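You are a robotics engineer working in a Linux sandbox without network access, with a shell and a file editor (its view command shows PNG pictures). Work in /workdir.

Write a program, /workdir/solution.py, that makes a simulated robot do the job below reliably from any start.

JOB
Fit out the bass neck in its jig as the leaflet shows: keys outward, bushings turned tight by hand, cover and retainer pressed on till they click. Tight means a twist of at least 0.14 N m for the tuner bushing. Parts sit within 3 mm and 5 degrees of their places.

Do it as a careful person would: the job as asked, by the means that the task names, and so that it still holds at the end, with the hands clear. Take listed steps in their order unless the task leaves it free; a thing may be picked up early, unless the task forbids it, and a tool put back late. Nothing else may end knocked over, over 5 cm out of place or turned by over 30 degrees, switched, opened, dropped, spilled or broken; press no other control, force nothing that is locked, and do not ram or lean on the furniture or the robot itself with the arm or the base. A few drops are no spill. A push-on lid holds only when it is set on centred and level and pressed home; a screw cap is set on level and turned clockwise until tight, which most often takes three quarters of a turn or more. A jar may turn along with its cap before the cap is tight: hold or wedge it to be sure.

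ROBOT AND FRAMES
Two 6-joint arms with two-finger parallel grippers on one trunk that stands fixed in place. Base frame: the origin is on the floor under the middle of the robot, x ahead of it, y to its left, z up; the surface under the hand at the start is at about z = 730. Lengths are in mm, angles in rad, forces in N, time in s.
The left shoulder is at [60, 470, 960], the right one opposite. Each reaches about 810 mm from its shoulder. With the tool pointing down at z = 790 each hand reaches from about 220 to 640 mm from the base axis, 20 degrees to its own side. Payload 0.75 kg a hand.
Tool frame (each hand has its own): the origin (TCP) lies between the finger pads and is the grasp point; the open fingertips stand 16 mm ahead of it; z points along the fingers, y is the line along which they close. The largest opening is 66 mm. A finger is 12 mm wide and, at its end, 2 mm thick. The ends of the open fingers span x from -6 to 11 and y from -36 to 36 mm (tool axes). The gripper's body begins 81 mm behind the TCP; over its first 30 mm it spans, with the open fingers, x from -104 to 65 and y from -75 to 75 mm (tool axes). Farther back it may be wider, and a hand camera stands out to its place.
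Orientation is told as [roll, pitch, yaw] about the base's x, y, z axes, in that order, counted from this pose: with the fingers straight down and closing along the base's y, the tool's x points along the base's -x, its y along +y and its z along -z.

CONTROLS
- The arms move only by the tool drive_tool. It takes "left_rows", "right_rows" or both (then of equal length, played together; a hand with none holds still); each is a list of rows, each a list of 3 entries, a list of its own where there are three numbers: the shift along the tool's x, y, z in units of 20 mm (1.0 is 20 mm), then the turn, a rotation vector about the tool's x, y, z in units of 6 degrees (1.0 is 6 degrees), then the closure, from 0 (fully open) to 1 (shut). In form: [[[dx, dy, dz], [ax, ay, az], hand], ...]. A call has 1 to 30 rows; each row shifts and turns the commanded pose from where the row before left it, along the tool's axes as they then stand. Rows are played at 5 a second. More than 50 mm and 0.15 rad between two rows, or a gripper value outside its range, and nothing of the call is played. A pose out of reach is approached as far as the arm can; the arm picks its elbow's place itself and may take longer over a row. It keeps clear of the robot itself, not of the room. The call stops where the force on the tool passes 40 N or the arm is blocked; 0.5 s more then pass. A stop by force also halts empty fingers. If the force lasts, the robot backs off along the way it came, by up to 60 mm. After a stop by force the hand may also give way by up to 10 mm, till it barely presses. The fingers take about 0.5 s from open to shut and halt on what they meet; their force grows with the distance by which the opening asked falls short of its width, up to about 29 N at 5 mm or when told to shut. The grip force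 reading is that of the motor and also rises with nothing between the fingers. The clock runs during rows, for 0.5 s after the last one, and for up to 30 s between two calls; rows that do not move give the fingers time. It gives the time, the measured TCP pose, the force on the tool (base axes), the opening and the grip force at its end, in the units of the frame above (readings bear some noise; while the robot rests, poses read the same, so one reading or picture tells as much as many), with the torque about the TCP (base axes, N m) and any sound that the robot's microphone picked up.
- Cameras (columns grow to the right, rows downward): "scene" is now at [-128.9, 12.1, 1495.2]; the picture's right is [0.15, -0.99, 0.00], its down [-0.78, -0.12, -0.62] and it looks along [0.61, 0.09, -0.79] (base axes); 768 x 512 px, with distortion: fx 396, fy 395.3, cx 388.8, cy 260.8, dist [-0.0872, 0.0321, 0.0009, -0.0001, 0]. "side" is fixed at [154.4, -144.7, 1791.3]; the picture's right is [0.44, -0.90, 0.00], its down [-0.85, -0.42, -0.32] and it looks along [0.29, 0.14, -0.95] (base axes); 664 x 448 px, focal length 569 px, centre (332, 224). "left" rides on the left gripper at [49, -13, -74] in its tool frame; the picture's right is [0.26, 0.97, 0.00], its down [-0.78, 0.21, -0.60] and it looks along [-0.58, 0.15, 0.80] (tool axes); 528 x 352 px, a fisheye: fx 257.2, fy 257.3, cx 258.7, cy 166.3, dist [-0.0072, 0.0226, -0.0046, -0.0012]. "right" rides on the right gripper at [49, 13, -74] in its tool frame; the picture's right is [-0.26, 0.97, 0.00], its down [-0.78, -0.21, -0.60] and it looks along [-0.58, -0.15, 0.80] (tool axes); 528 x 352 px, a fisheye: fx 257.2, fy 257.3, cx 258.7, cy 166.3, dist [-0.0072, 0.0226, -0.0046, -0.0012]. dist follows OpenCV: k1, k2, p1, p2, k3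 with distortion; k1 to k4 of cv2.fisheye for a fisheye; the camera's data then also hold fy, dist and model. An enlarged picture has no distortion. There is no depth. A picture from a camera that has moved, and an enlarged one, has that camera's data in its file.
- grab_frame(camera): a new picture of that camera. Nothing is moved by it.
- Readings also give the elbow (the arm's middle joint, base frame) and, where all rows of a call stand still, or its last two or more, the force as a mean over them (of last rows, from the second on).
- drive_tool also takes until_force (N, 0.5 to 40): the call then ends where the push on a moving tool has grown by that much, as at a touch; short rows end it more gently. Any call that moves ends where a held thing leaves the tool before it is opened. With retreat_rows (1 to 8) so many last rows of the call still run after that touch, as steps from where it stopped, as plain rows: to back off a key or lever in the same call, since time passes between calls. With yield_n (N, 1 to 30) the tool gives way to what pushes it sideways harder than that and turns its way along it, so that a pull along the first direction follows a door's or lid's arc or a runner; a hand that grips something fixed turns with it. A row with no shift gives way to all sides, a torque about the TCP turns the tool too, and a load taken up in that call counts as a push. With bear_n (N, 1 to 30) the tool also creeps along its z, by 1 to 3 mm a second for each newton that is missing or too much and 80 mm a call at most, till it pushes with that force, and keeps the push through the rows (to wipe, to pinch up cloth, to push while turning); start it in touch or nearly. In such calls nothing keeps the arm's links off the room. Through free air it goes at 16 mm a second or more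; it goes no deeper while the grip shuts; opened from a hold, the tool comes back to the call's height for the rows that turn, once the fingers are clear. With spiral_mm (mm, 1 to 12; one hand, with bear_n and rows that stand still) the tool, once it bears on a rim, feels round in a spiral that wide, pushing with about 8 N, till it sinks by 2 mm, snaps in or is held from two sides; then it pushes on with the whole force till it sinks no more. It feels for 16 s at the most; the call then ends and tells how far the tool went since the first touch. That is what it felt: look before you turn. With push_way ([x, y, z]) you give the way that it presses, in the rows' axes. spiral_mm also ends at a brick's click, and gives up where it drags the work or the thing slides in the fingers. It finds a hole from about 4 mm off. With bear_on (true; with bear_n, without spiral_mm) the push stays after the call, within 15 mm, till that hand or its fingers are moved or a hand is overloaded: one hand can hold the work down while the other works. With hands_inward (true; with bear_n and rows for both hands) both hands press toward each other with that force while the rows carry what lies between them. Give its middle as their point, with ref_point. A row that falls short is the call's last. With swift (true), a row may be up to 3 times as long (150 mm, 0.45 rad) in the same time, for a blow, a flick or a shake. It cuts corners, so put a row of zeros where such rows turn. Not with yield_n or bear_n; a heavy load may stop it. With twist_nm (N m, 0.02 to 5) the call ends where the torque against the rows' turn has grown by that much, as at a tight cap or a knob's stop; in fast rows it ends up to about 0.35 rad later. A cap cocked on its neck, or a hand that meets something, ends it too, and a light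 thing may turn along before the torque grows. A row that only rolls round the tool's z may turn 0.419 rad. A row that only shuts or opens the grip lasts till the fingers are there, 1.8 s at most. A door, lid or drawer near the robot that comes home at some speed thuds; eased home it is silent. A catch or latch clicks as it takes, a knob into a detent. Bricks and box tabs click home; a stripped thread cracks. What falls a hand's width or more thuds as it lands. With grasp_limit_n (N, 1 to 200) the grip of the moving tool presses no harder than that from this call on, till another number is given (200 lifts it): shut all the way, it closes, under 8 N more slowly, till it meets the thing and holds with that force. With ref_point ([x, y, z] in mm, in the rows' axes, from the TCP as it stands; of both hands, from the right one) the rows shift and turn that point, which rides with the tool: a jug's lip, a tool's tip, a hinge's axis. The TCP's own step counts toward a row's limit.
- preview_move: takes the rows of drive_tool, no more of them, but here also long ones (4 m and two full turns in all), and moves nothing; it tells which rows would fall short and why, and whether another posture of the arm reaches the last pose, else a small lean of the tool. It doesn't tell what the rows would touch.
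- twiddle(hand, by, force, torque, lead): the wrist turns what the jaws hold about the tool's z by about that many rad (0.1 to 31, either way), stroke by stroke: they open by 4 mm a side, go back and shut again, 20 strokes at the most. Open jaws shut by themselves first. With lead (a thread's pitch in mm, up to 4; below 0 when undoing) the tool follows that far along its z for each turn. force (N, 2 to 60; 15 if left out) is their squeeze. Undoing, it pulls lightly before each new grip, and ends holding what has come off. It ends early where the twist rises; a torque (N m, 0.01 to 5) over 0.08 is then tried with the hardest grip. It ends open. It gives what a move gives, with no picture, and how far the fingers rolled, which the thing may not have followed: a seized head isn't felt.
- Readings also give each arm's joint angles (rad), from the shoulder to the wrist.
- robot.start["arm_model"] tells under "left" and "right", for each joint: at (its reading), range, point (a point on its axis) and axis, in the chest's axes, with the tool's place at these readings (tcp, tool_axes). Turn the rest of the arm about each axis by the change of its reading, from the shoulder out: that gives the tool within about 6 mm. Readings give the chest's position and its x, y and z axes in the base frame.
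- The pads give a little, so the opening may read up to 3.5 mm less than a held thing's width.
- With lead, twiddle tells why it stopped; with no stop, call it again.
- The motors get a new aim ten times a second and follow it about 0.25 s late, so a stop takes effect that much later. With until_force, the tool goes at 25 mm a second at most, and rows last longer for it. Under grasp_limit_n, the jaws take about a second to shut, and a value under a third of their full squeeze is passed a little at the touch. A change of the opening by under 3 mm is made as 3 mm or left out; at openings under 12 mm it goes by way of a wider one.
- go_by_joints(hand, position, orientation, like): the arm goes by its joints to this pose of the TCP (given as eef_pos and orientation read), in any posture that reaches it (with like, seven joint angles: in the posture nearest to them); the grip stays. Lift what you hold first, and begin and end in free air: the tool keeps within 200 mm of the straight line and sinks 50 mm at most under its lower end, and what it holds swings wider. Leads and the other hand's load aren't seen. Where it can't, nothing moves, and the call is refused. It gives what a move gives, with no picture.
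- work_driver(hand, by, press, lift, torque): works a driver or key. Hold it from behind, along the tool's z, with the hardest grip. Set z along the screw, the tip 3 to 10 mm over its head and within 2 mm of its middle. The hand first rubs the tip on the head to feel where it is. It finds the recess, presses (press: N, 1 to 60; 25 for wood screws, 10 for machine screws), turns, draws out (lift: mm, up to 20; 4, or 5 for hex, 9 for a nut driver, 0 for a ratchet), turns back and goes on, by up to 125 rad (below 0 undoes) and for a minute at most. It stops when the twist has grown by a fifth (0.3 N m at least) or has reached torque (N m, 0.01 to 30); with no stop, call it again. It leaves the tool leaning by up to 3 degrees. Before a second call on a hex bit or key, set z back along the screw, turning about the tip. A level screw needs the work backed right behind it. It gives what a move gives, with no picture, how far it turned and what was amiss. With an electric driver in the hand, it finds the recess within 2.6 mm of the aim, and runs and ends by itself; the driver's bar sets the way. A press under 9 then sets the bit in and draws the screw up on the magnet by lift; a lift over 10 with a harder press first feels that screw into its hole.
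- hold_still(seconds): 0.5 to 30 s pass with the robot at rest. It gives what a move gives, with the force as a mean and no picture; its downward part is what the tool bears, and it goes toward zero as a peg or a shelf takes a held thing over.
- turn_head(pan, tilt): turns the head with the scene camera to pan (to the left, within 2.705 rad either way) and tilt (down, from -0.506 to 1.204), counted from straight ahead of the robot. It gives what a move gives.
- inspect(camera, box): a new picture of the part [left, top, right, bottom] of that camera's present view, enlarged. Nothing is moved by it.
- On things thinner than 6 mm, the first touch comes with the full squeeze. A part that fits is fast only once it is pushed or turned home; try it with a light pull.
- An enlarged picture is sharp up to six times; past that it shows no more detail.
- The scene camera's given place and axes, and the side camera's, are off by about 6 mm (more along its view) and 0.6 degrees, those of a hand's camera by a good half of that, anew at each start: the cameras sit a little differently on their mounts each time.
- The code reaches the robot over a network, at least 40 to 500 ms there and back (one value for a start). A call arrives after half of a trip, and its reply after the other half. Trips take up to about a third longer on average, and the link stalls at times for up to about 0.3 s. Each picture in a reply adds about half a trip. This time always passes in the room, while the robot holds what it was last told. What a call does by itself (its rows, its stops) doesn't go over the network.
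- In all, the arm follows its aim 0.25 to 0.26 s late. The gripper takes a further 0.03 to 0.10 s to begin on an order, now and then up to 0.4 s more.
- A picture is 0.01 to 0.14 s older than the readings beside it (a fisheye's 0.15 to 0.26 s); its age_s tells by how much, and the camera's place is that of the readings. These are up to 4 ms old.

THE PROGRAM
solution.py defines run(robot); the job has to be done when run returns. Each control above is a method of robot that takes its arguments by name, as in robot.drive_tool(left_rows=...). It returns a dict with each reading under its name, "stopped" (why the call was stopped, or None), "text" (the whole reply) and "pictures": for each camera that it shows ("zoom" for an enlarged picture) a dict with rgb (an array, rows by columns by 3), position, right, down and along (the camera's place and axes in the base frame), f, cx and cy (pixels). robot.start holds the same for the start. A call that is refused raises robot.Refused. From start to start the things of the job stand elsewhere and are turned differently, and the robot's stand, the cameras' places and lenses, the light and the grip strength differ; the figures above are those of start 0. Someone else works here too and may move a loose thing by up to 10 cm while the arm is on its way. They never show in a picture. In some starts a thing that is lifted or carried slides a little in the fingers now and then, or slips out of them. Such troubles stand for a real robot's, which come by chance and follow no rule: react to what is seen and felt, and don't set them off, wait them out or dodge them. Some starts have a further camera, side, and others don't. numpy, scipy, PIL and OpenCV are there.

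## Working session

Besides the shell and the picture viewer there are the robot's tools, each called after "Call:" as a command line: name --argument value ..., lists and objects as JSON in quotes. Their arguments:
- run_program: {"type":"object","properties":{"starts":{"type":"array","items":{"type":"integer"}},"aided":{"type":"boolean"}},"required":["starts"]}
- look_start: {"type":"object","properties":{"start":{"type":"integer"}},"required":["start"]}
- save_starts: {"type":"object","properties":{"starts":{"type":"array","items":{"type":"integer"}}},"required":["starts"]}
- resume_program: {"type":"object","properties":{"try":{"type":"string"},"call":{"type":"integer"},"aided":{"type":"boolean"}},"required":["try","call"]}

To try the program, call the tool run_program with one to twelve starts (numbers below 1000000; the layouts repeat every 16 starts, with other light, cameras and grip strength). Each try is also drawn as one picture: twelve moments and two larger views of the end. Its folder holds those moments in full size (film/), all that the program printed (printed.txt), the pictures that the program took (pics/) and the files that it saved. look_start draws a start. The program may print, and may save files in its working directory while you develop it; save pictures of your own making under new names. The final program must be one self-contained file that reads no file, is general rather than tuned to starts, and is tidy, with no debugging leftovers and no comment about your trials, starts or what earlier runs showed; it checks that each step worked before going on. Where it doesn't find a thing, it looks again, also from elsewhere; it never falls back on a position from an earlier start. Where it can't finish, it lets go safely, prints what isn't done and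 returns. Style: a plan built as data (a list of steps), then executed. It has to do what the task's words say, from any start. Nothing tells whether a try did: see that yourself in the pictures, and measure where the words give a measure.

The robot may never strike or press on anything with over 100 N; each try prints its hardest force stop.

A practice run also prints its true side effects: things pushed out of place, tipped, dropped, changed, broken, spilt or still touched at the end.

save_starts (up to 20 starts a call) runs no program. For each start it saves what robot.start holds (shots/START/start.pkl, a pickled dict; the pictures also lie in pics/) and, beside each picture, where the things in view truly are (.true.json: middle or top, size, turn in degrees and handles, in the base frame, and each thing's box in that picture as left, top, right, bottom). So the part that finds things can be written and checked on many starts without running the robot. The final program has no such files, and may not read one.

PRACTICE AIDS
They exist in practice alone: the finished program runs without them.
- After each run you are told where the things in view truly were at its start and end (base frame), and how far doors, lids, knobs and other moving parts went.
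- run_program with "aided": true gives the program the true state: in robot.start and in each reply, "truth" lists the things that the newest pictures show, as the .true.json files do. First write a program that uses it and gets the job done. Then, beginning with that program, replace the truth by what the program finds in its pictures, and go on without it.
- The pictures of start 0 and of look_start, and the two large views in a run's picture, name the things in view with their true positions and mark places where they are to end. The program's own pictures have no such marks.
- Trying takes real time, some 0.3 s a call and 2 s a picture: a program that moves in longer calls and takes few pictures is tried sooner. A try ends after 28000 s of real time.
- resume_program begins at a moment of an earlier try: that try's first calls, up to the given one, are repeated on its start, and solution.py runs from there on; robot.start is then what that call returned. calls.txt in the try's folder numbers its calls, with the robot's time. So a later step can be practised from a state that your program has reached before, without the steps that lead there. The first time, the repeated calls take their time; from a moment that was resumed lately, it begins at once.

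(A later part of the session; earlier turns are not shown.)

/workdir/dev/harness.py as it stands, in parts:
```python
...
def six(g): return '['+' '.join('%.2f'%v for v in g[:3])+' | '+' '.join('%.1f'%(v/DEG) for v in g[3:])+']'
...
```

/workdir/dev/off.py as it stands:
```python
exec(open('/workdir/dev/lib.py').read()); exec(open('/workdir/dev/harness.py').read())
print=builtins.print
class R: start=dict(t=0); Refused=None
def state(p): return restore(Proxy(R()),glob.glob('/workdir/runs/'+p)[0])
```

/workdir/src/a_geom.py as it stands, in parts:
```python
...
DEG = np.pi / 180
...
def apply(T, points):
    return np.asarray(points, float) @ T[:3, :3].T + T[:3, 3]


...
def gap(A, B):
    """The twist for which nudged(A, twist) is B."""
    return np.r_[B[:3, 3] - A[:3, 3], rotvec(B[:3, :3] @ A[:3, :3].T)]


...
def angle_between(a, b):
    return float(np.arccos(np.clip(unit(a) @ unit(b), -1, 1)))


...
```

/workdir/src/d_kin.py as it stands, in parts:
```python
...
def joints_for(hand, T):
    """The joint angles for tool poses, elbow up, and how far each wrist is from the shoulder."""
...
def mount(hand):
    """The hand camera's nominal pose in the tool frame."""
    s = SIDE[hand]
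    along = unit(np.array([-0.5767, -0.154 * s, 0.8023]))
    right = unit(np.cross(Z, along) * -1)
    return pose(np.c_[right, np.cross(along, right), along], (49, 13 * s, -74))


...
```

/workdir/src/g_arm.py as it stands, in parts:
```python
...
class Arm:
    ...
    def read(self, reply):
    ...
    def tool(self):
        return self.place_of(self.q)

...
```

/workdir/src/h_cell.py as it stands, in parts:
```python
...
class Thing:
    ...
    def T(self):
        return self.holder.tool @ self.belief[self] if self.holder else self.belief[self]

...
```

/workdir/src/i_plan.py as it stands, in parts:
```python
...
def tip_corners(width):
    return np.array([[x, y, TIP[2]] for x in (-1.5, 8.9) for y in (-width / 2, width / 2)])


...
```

View /tmp/a.png

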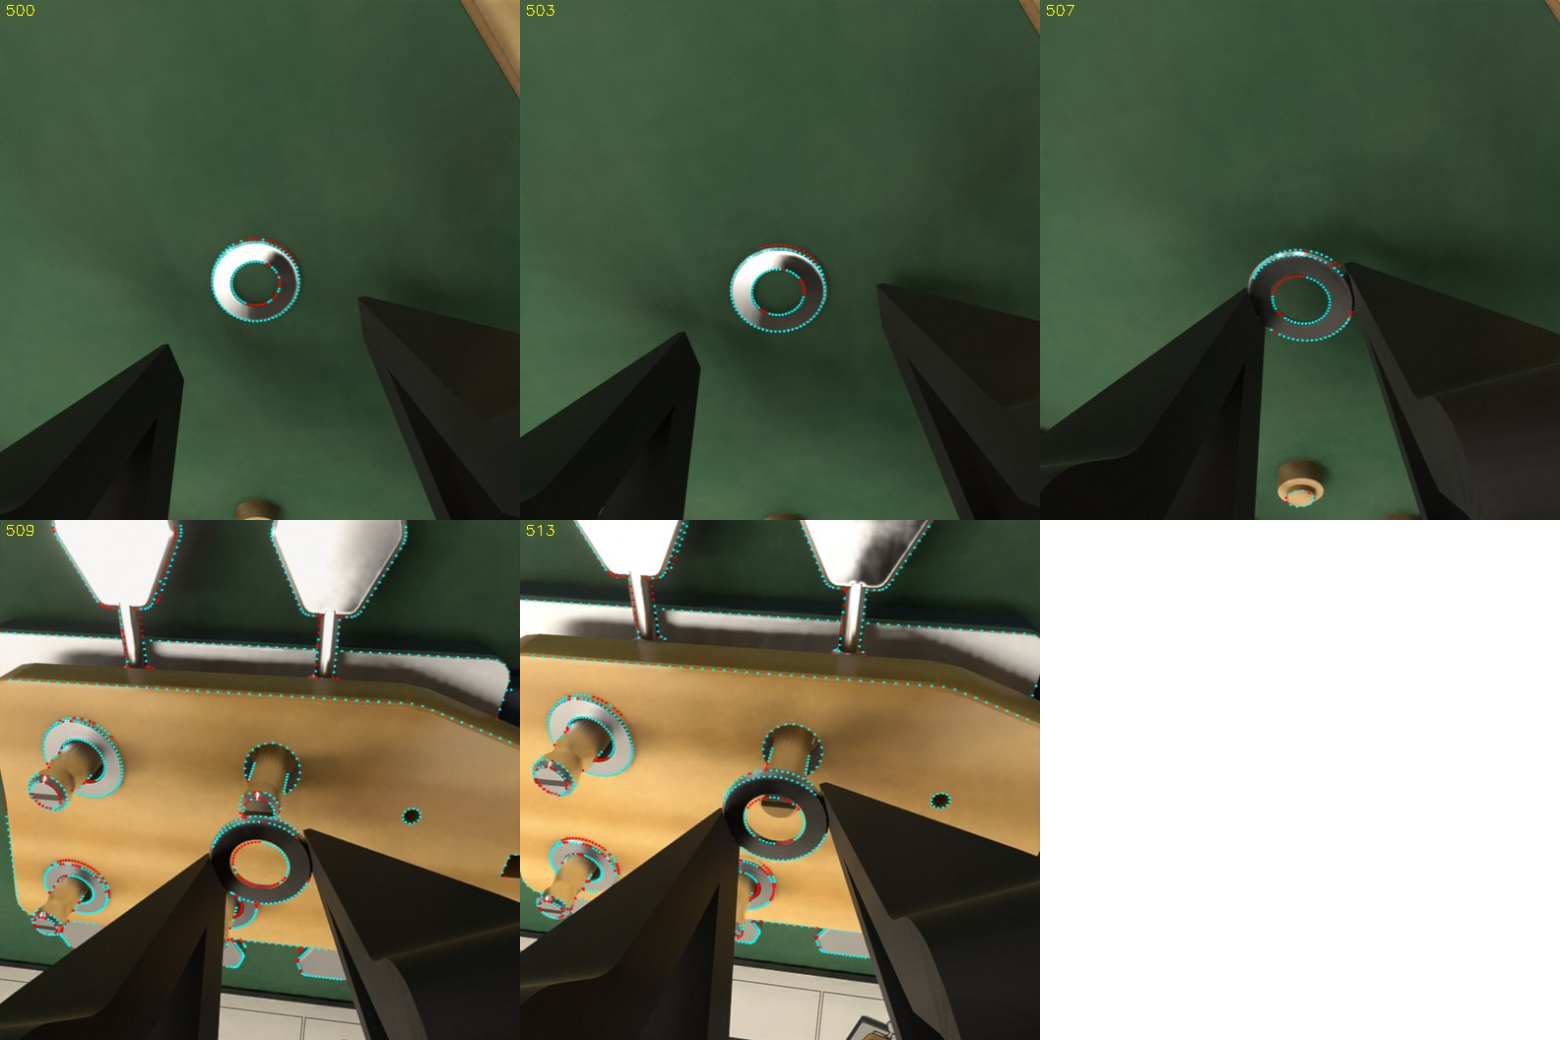

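```bash
cd /workdir && python - <<'E'
exec(open('/workdir/dev/off.py').read())
cell,_=state('035_start5/state_bush.pkl')
a=cell.arms['right']; w=a.held
print('inside',cell.belief[w][:3,3], 'washer',w.T[:3,3], 'tilt',angle_between(w.T[:3,2],Z)/DEG)
print('tips',apply(a.tool,tip_corners(a.width)))
print('tool z',a.tool[:3,2],'aim-q',(joints_for('right',a.aim)[0]-a.q)*1000,'trim',a.trim*1000)
print(six(gap(mount('right'),cell.belief['right','mount'])),cell.belief['right','joints']/DEG,cell.belief['right','local'])
print(np.sqrt(np.diag(cell.belief.cov[cell.belief.slots['right','mount'],cell.belief.slots['right','mount']])))
print(six(gap(mount('left'),cell.belief['left','mount'])))
for n in ('016_start5/state_cal.pkl','022_start5/state_tuners.pkl','028_start5/state_views.pkl','029_start5/state_washers.pkl'):
    c,_=state(n); print(six(gap(mount('right'),c.belief['right','mount'])),c.belief['right','joints']/DEG,c.belief['right','base'][:3,3])
print([ (t['centre'],t['foot_top_z'],t['tilt']) for t in cell.robot.truth if 'washer' in t['name']])
E
```

```text
inside [ 6.23  0.44 11.66] washer [ 123.46 -236.83   49.52] tilt 0.2543314052386009
tips [[ 134.75 -244.45   48.07]
 [ 128.43 -225.77   44.73]
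 [ 125.07 -247.97   46.67]
 [ 118.75 -229.29   43.33]]
tool z [ 0.18 -0.11 -0.98] aim-q [ -1.06 -17.94  -0.92  -3.07  -8.66  -0.54] trim [-0.6  -0.62 -0.76  1.76  0.47 -3.84]
[6.12 0.12 -2.77 | 0.3 -0.3 0.1] [-1.36  0.01  0.3   5.29  1.43  0.01] [ 0.23 -0.11  0.3  -0.    0.    0.  ]
[0.04 0.08 0.08 0.   0.   0.  ]
[3.80 1.36 0.10 | 0.1 0.1 -0.1]
[6.10 0.15 -2.81 | 0.3 -0.3 0.1] [-1.16 -0.24  0.39  5.35  1.41  0.13] [-331.24  -48.57 -740.52]
[6.16 -0.02 -2.82 | 0.2 -0.3 0.0] [-1.38 -0.14  0.43  5.34  1.38  0.07] [-331.15  -46.67 -739.94]
[6.12 0.14 -2.79 | 0.3 -0.3 0.1] [-1.42  0.11  0.26  5.29  1.41  0.02] [-330.86  -45.   -738.66]
[6.14 0.09 -2.76 | 0.2 -0.3 0.1] [-1.41 -0.01  0.3   5.29  1.42  0.02] [-331.78  -45.67 -739.11]
[([468.0, -244.0, 783.0], [782.0, 784.0], 0), ([469.0, -192.0, 789.0], [787.0, 791.0], 5), ([515.0, -258.0, 783.0], [782.0, 784.0], 0), ([514.0, -155.0, 783.0], [782.0, 784.0], 0), ([515.0, -206.0, 783.0], [782.0, 784.0], 0)]
```

```bash
cd /workdir && ls runs/035_start5/pics runs/030_start5/pics | tr '\n' ' '; cat runs/035_start5/pics/*zoom.json | head -c 900; grep -n "" runs/035_start5/calls.txt | head -3
```

```text
runs/030_start5/pics: 477_zoom.json 477_zoom.png 479_zoom.json 479_zoom.png 483_zoom.json 483_zoom.png 487_zoom.json 487_zoom.png 490_zoom.json 490_zoom.png 492_zoom.json 492_zoom.png 505_zoom.json 505_zoom.png  runs/035_start5/pics: 565_zoom.json 565_zoom.png 568_zoom.json 568_zoom.png 572_zoom.json 572_zoom.png 574_zoom.json 574_zoom.png 578_zoom.json 578_zoom.png {"position": [301.2, -42.0, 845.5], "right": [-0.7378, 0.6738, -0.0399], "down": [0.4639, 0.5492, 0.6952], "along": [0.4902, 0.4944, -0.7177], "f": 490.4, "cx": 265.7, "cy": 407.9, "age_s": 0.214}{"position": [301.5, -41.9, 834.2], "right": [-0.7256, 0.6871, -0.0361], "down":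 [0.4742, 0.5375, 0.6973], "along": [0.4986, 0.4888, -0.7159], "f": 495.7, "cx": 263.1, "cy": 395.9, "age_s": 0.202}{"position": [300.9, -40.4, 844.7], "right": [-0.7191, 0.694, -0.0358], "down": [0.4812, 0.5345, 0.6949], "along": [0.5013, 0.4825, -0.7182], "f": 508.6, "cx": 263.1, "cy": 364.0, "age_s": 0.205}{"position": [412.0, -170.6, 895.9], "right": [-0.0785, 0.979, -0.1882], "down": [0.6723, 0.1914, 0.7152], "along": [0.7361, -0.0703, -0.6731], "f": 490.4, "cx": 262.9, "cy": 407.8, "age_s": 0.217}{"position": [406.4, -172.9, 886.9], "right": [-0.086, 0.9779, -0.1905], "down": [0.6585, 0.1993, 0.7257], "along": 1:1 2.5 s go_by_joints
2:2 5.2 s go_by_joints
3:3 5.5 s inspect
```

```bash
cd /workdir; ls; ls src dev runs; wc -l src/*.py
```

```text
dev
pics
runs
shots
solution.py
src
start0
dev:
P012.pkl
base0.py
common.py
e1.py
e10.py
e11.py
e12.py
e13.py
e14.py
e15.py
e2.py
e3.py
e4.py
e5.py
e6.py
e7.py
e8.py
e9.py
harness.py
k12.py
kf012.py
kin0.py
lib.py
m1.py
m2.py
m3.pkl
m3.py
m4.py
m5.py
m6.py
mk
off.py
ortho.py
ov
plot.py
sub.py
views012.py

runs:
002_start1
003_start0
004_start0
004_start1
004_start2
004_start3
004_start4
004_start5
004_start6
004_start7
005_start10
005_start11
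005_start12
005_start13
005_start14
005_start15
005_start8
005_start9
006_start0
007_start0
008_start0
009_start0
010_start5
011_start5
012_start10
013_start0
014_start17
014_start34
015_start1
016_start5
017_start5
018_start5
019_start5
020_start5
021_start5
022_start5
023_start5
024_start5
025_start5
026_start5
027_start5
028_start5
029_start5
030_start5
031_start5
032_start5
033_start5
034_start5
035_start5

src:
a_geom.py
b_shape.py
c_view.py
d_kin.py
e_parts.py
f_belief.py
g_arm.py
h_cell.py
i_plan.py
j_hands.py
k_spanner.py
m_job.py
  113 src/a_geom.py
  131 src/b_shape.py
  161 src/c_view.py
   63 src/d_kin.py
  137 src/e_parts.py
   46 src/f_belief.py
  192 src/g_arm.py
  195 src/h_cell.py
  190 src/i_plan.py
  132 src/j_hands.py
   87 src/k_spanner.py
  108 src/m_job.py
 1555 total
```

```bash
cd /workdir; cat src/a_geom.py src/b_shape.py src/c_view.py
```

```text
import functools
import itertools

import cv2
import numpy as np
from scipy.spatial.transform import Rotation

# ------------------------------------------------------------------ geometry

DEG = np.pi / 180
X, Y, Z = np.eye(3)


def rot(vector):
    return cv2.Rodrigues(np.array(vector, float))[0]


def rotvec(R):
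    return Rotation.from_matrix(R).as_rotvec()


def rx(a):
    c, s = np.cos(a), np.sin(a)
    return np.array([[1, 0, 0], [0, c, -s], [0, s, c]])


def ry(a):
    c, s = np.cos(a), np.sin(a)
    return np.array([[c, 0, s], [0, 1, 0], [-s, 0, c]])


def rz(a):
    c, s = np.cos(a), np.sin(a)
    return np.array([[c, -s, 0], [s, c, 0], [0, 0, 1]])


def pose(R=None, p=(0, 0, 0)):
    T = np.eye(4)
    if R is not None:
        T[:3, :3] = R
    T[:3, 3] = p
    return T


def at(x, y, z, yaw=0.0):
    return pose(rz(yaw), (x, y, z))


def inv(T):
    return pose(T[:3, :3].T, -T[:3, :3].T @ T[:3, 3])


def apply(T, points):
    return np.asarray(points, float) @ T[:3, :3].T + T[:3, 3]


def nudged(T, twist):
    """T shifted by twist[:3] and turned about its own origin by twist[3:], in outer axes."""
    return pose(rot(twist[3:]) @ T[:3, :3], T[:3, 3] + twist[:3])


def shifted(T, shift):
    return pose(T[:3, :3], T[:3, 3] + shift)


def gap(A, B):
    """The twist for which nudged(A, twist) is B."""
    return np.r_[B[:3, 3] - A[:3, 3], rotvec(B[:3, :3] @ A[:3, :3].T)]


def unit(v):
    return v / (np.linalg.norm(v, axis=-1, keepdims=True) + 1e-12)


def length(v):
    return float(np.linalg.norm(v))


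def wrap(a, period=2 * np.pi):
    return (a + period / 2) % period - period / 2


def yaw_of(T):
    return np.arctan2(T[1, 0] - T[0, 1], T[0, 0] + T[1, 1])


def angle_between(a, b):
    return float(np.arccos(np.clip(unit(a) @ unit(b), -1, 1)))


def skew(v):
    return np.array([[0, -v[2], v[1]], [v[2], 0, -v[0]], [-v[1], v[0], 0]])


def spread(xy, z, tilt, yaw):
    """Covariance of a pose from its standard deviations (mm, degrees)."""
    return np.diag(np.array([xy, xy, z, tilt * DEG, tilt * DEG, yaw * DEG]) ** 2)


def carry(source, target):
    """The matrix that tells a twist about the point source as one about the point target."""
    A = np.eye(6)
    A[:3, 3:] = -skew(np.asarray(target) - source)
    return A


def both(R):
    """The matrix that turns both halves of a twist."""
    return np.kron(np.eye(2), R)


def between(A, B, share):
    return nudged(A, share * gap(A, B))
# -------------------------------------------------------------------- shapes


def circle(radius, x=0.0, y=0.0, n=24):
    a = (np.arange(n) + 0.5) * 2 * np.pi / n
    return np.c_[x + radius * np.cos(a), y + radius * np.sin(a)]


def rounded(corners, radius):
    """An anticlockwise convex outline with its corners rounded off."""
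    corners, out = np.asarray(corners, float), []
    for before, here, after in zip(np.roll(corners, 1, 0), corners, np.roll(corners, -1, 0)):
        u, v = unit(here - before), unit(after - here)
        turn = np.arctan2(u[0] * v[1] - u[1] * v[0], u @ v)
        centre = here + unit(v - u) * radius / np.cos(turn / 2)
        a = np.arctan2(-u[0], u[1]) + np.linspace(0, turn, 5)
        out.extend(centre + radius * np.c_[np.cos(a), np.sin(a)])
    return np.array(out)


def rectangle(x0, x1, y0, y1, radius=0.0):
    corners = np.array([[x0, y0], [x1, y0], [x1, y1], [x0, y1]], float)
    return rounded(corners, radius) if radius else corners


def ring(outline, z):
    return np.c_[outline, np.broadcast_to(z, len(outline))]


class Shape:
    """A rigid thing as convex solids, with points along the edges that a camera can see."""

    def __init__(self, step):
        self.step = step
        self.solids = []
        self.rows = []

    def line(self, a, b, face, other_face, smooth=False, weight=1.0, bright=0):
        """An edge between two faces; seen from face, it is brighter on its left (1) or right (-1)."""
        a, b = np.asarray(a, float), np.asarray(b, float)
        size = length(b - a)
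        n = max(1, int(round(size / self.step)))
        for k in range(n):
            self.rows.append(np.r_[a + (b - a) * (k + 0.5) / n, (b - a) / size, face, other_face,
                                   smooth, weight * size / n, bright])
        return self

    def mark(self, outline, z, weight=1.0, bright=0, face=Z):
        """The rim of a hole or an inlay in a level face."""
        points = ring(outline, z)
        for a, b in zip(points, np.roll(points, -1, 0)):
            self.line(a, b, face, face, weight=weight, bright=bright * face[2])
        return self

    def loft(self, lower, upper, weights=(1.0, 1.0, 1.0), bright=0):
        """A solid between two rings; weights tell how well its foot, sides and top rim show."""
        after, above = np.roll(lower, -1, 0), np.roll(upper, -1, 0)
        sides = unit(np.cross(above - lower, upper - after))
        top = unit(np.cross(upper, above).sum(0))
        foot = -unit(np.cross(lower, after).sum(0))
        normals = np.vstack([sides, foot, top])
        corners = np.vstack([lower, upper])
        self.solids.append((normals, (corners @ normals.T).max(0), corners))
        for k, side in enumerate(sides):
            if weights[0]:
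                self.line(lower[k], after[k], foot, side, weight=weights[0])
            if weights[1]:
                self.line(lower[k], upper[k], sides[k - 1], side, sides[k - 1] @ side > 0.8, weights[1])
            if weights[2]:
                self.line(upper[k], above[k], top, side, weight=weights[2], bright=bright)
        return self

    def prism(self, outline, z0, z1, weights=(1.0, 1.0, 1.0), bright=0):
        return self.loft(ring(outline, z0), ring(outline, z1), weights, bright)

    def distance(self, points):
        """About how far each point is outside the shape."""
        return np.min([(points @ normals.T - offsets).max(1) for normals, offsets, _ in self.solids], 0)

    def clearance(self, points, cap):
        """The same, but no more than cap, which is quicker."""
        near = ((self.boxes[:, 0] < points.max(0) + cap) & (self.boxes[:, 1] > points.min(0) - cap)).all(1)
        least = np.full(len(points), float(cap))
        for k in np.flatnonzero(near):
            least = np.minimum(least, (self.solids[k][0] @ points.T - self.solids[k][1][:, None]).max(0))
        return least

    def inside(self, points, margin=0.0):
        return self.distance(points) < margin

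    def done(self):
        """Pack the edge points, leaving out seams between solids that join flush."""
        rows = np.array(self.rows).reshape(-1, 15)
        P, A, B = rows[:, 0:3], rows[:, 6:9], rows[:, 9:12]
        seam = self.inside(P, -0.1)
        for one, two in ((A, B), (B, A)):
            beyond = P + 0.3 * unit(two - one * (one * two).sum(1, keepdims=True))
            flush = self.inside(beyond - 0.15 * one) & ~self.inside(beyond + 0.15 * one)
            seam |= flush & ((one * two).sum(1) < 0.8)
        self.rows = rows[~seam]
        self.corners = np.vstack([solid[2] for solid in self.solids] + [P])
        self.boxes = np.array([(c.min(0), c.max(0)) for _, _, c in self.solids])
        self.middle = (self.corners.min(0) + self.corners.max(0)) / 2
        self.radius = np.linalg.norm(self.corners - self.middle, axis=1).max()
        self.balls = [(c.mean(0), np.linalg.norm(c - c.mean(0), axis=1).max()) for _, _, c in self.solids]
        return self

    def hides(self, points, eye, margin=-0.15):
        """Which points lie behind this shape as seen from eye (all in its own frame)."""
        hidden = np.zeros(len(points), bool)
        rays = eye - points
        squares = (rays * rays).sum(1)
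        for (normals, offsets, _), (centre, radius) in zip(self.solids, self.balls):
            along = np.clip(((centre - points) * rays).sum(1) / squares, 0, 1)
            miss = points + along[:, None] * rays - centre
            near = np.flatnonzero(~hidden & ((miss * miss).sum(1) < (radius + margin + 1) ** 2))
            if len(near):
                room = offsets + margin - points[near] @ normals.T
                rate = rays[near] @ normals.T + 1e-9
                enter = np.where(rate < 0, room / rate, 0).max(1)
                leave = np.where(rate > 0, room / rate, 1).min(1)
                hidden[near] = np.maximum(enter, 0) < np.minimum(leave, 1)
        return hidden

    def showing(self, eye):
        """The edge points that face eye and that the shape itself does not hide."""
        rows = self.rows
        rays = eye - rows[:, 0:3]
        one, two = (rays * rows[:, 6:9]).sum(1) > 0, (rays * rows[:, 9:12]).sum(1) > 0
        rows = rows[np.where(rows[:, 12] > 0, one != two, one | two)]
        return rows[~self.hides(rows[:, 0:3], eye)]
# ------------------------------------------------------------------ pictures


class View:
    """A picture with its camera; T is the camera's pose (right, down, along)."""

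    def __init__(self, picture):
        u, _, v = np.linalg.svd(np.array([picture["right"], picture["down"], picture["along"]]).T)
        self.T = pose(u @ v, picture["position"])
        self.f = np.array([picture["f"], picture.get("fy", picture["f"])])
        self.c = np.array([picture["cx"], picture["cy"]]) - 0.5
        self.model = picture.get("model")
        self.k = picture.get("dist")
        self.rgb = np.asarray(picture["rgb"])
        self.size = np.array(self.rgb.shape[1::-1])
        self.image = cv2.GaussianBlur(self.rgb.astype(np.float32), (0, 0), 0.7)
        self.blind = np.zeros(self.rgb.shape[:2], np.uint8)

    @property
    def eye(self):
        return self.T[:3, 3]

    def pixels(self, local):
        k = self.k
        if self.model == "fisheye":
            r = np.hypot(local[..., 0], local[..., 1]) + 1e-9
            t = np.minimum(np.arctan2(r, local[..., 2]), 1.5)
            s = t * t
            scale = t * (1 + s * (k[0] + s * (k[1] + s * (k[2] + s * k[3])))) / r
            return local[..., :2] * scale[..., None] * self.f + self.c
        u = local[..., :2] / np.maximum(local[..., 2:], 1e-3)
        if self.model == "radial":
            x, y = u[..., 0], u[..., 1]
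            s = x * x + y * y
            scale = 1 + s * (k[0] + s * (k[1] + s * k[4]))
            u = np.stack([x * scale + 2 * k[2] * x * y + k[3] * (s + 2 * x * x),
                          y * scale + k[2] * (s + 2 * y * y) + 2 * k[3] * x * y], -1)
        return u * self.f + self.c

    def project(self, points):
        return self.pixels((np.asarray(points, float) - self.eye) @ self.T[:3, :3])

    def within(self, uv, border=3):
        """Which pixels lie in the picture and outside its blind parts."""
        ok = ((uv > border) & (uv < self.size - 1 - border)).all(-1)
        whole = np.where(ok[..., None], uv + 0.5, 0).astype(int)
        return ok & (self.blind[whole[..., 1], whole[..., 0]] == 0)

    def sample(self, uv, image=None):
        uv = np.asarray(uv, np.float32)
        flat = uv.reshape(-1, uv.shape[-2] if uv.ndim > 2 else 1, 2)
        image = self.image if image is None else image
        parts = [cv2.remap(image, flat[k:k + 30000], None, cv2.INTER_LINEAR, borderMode=cv2.BORDER_REPLICATE)
                 for k in range(0, len(flat), 30000)]
        return np.concatenate(parts).reshape(uv.shape[:-1] + image.shape[2:])

    def edges(self, uv, normals, bright, reach, keep=4):
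        """Offsets and strengths (0 to 1) of the best edges that cross each search line."""
        steps = np.arange(-reach - 2, reach + 3.0)
        line = uv[:, None] + steps[:, None] * normals[:, None]
        aside = 1.2 * normals[:, None, ::-1] * (1, -1)
        one, two = self.sample(line + aside), self.sample(line - aside)
        colour = (one + two + self.sample(line)) / 3
        across = np.linalg.norm(colour[:, 2:] - colour[:, :-2], axis=2) / 2
        along = np.linalg.norm(one - two, axis=2)[:, 1:-1] / 2.4
        a, b, c = across[:, :-2], across[:, 1:-1], across[:, 2:]
        contrast = b / (2.0 + 0.04 * colour[:, 2:-2].mean(2))
        strength = contrast ** 2 / (1 + contrast ** 2) / (1 + (along[:, 1:-1] / (0.4 * b + 0.3)) ** 4)
        strength *= (b >= a) & (b > c) & self.within(line[:, 2:-2], 1)
        strength *= (colour[:, 3:-1] - colour[:, 1:-3]).sum(2) * bright[:, None] >= 0
        offsets = steps[2:-2] + 0.5 * (a - c) / np.minimum(a - 2 * b + c, -1e-6)
        best = np.argsort(-strength, 1)[:, :keep]
        strength = np.take_along_axis(strength, best, 1)
        return np.where(strength > 0, np.take_along_axis(offsets, best, 1), 0), strength


class Trace:
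    """The edge points of a shape at a pose that one view shows."""

    def __init__(self, view, shape, T, others=(), most=500):
        rows = shape.showing(apply(inv(T), view.eye))
        rows = rows[view.within(view.project(apply(T, rows[:, :3])))]
        for other, place in others:
            back = inv(place)
            rows = rows[~other.hides(apply(back @ T, rows[:, :3]), apply(back, view.eye))]
        stride = len(rows) // most + 1
        rows = rows[::stride]
        self.view, self.points, self.bright = view, rows[:, :3], rows[:, 14]
        world = apply(T, self.points)
        self.uv = view.project(world)
        tangents = view.project(world + rows[:, 3:6] @ T[:3, :3].T * 0.1) - self.uv
        self.normals = unit(tangents)[:, ::-1] * (1, -1)
        self.span = np.linalg.norm(tangents, axis=1) * 10 * rows[:, 13] * stride
        slopes = np.stack([((view.project(world + 0.1 * e) - self.uv) * self.normals).sum(1) * 10
                           for e in np.eye(3)], 1)
        self.scale = np.linalg.norm(slopes, axis=1)
        self.jacobian = np.c_[slopes, np.cross(world - T[:3, 3], slopes)]
        self.offsets = self.strength = np.zeros((0, 1))

    def search(self, reach):
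        if len(self.uv):
            self.offsets, self.strength = self.view.edges(self.uv, self.normals, self.bright, int(reach))
        return self

    def moved(self, T):
        return ((self.view.project(apply(T, self.points)) - self.uv) * self.normals).sum(1)

    def pull(self, moved, blur):
        """For each point: how far its edge lies, and how sure that match is."""
        misses = self.offsets - moved[:, None]
        weights = self.strength * np.exp(-0.5 * (misses / blur[:, None]) ** 2)
        total = weights.sum(1)
        return (weights * misses).sum(1) / (total + 1e-9), total / (total + 0.15)

    def support(self):
        """Per point, how well an edge of the picture backs it up (0 to 1)."""
        self.search(3)
        slack = np.hypot(0.9, 0.25 * self.scale)
        return (self.strength * np.exp(-0.5 * (self.offsets / slack[:, None]) ** 2)).max(1)


class Fit:
    """A pose, what the edges alone tell about it, the share of them found and their length."""

    def __init__(self, T, information, score, span):
        self.T, self.information, self.score, self.span = T, information, score, span


def rate(view, shape, T, others=()):
    trace = Trace(view, shape, T, others)
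    span = trace.span.sum()
    return (trace.support() @ trace.span / span if span else 0.0), span


def refine(view, shape, T, prior, cov, others=(), blurs=(4.0, 2.0, 1.0), noise=0.12):
    """Draw a shape from the pose T onto the picture's edges; prior and cov tell what is expected."""
    firmness, information = np.linalg.inv(cov), np.zeros((6, 6))
    for blur in blurs:
        trace = Trace(view, shape, T, others).search(2.5 * blur + 2)
        for _ in range(4 if len(trace.uv) else 0):
            miss, sure = trace.pull(trace.moved(T), np.hypot(blur, 0.2 * trace.scale))
            weight = sure * trace.span / 12 / (0.15 * blur ** 2 + (noise * trace.scale) ** 2)
            information = trace.jacobian.T @ (trace.jacobian * weight[:, None])
            drive = firmness @ gap(T, prior) + trace.jacobian.T @ (weight * miss)
            T = nudged(T, 1.3 * np.linalg.solve(firmness + information, drive))
    return Fit(T, information, *rate(view, shape, T, others))


def match(view, shape, prior, cov, others=(), tries=24):
    """The best fit near the expected pose, from as many first guesses as its doubt calls for."""
    trace = Trace(view, shape, prior, others)
    if trace.span.sum() < 30:
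        return Fit(prior, np.zeros((6, 6)), 0.0, 0.0)
    doubt = np.sqrt(np.average(((trace.jacobian @ cov) * trace.jacobian).sum(1), weights=trace.span))
    blurs = [b for b in (12.0, 8.0, 5.0, 3.0) if b < 1.5 * doubt][-4:] + [2.0, 1.0]
    guesses = np.random.default_rng(0).multivariate_normal(np.zeros(6), cov, int(np.clip(doubt - 2, 0, tries)))
    fits = [refine(view, shape, nudged(prior, guess), prior, 3 * cov, others, blurs)
            for guess in [np.zeros(6), *guesses]]
    firmness = np.linalg.inv(cov)
    return max(fits, key=lambda fit: fit.score * min(1.0, 1.3 * fit.span / trace.span.sum())
               - 0.002 * gap(prior, fit.T) @ firmness @ gap(prior, fit.T))
```

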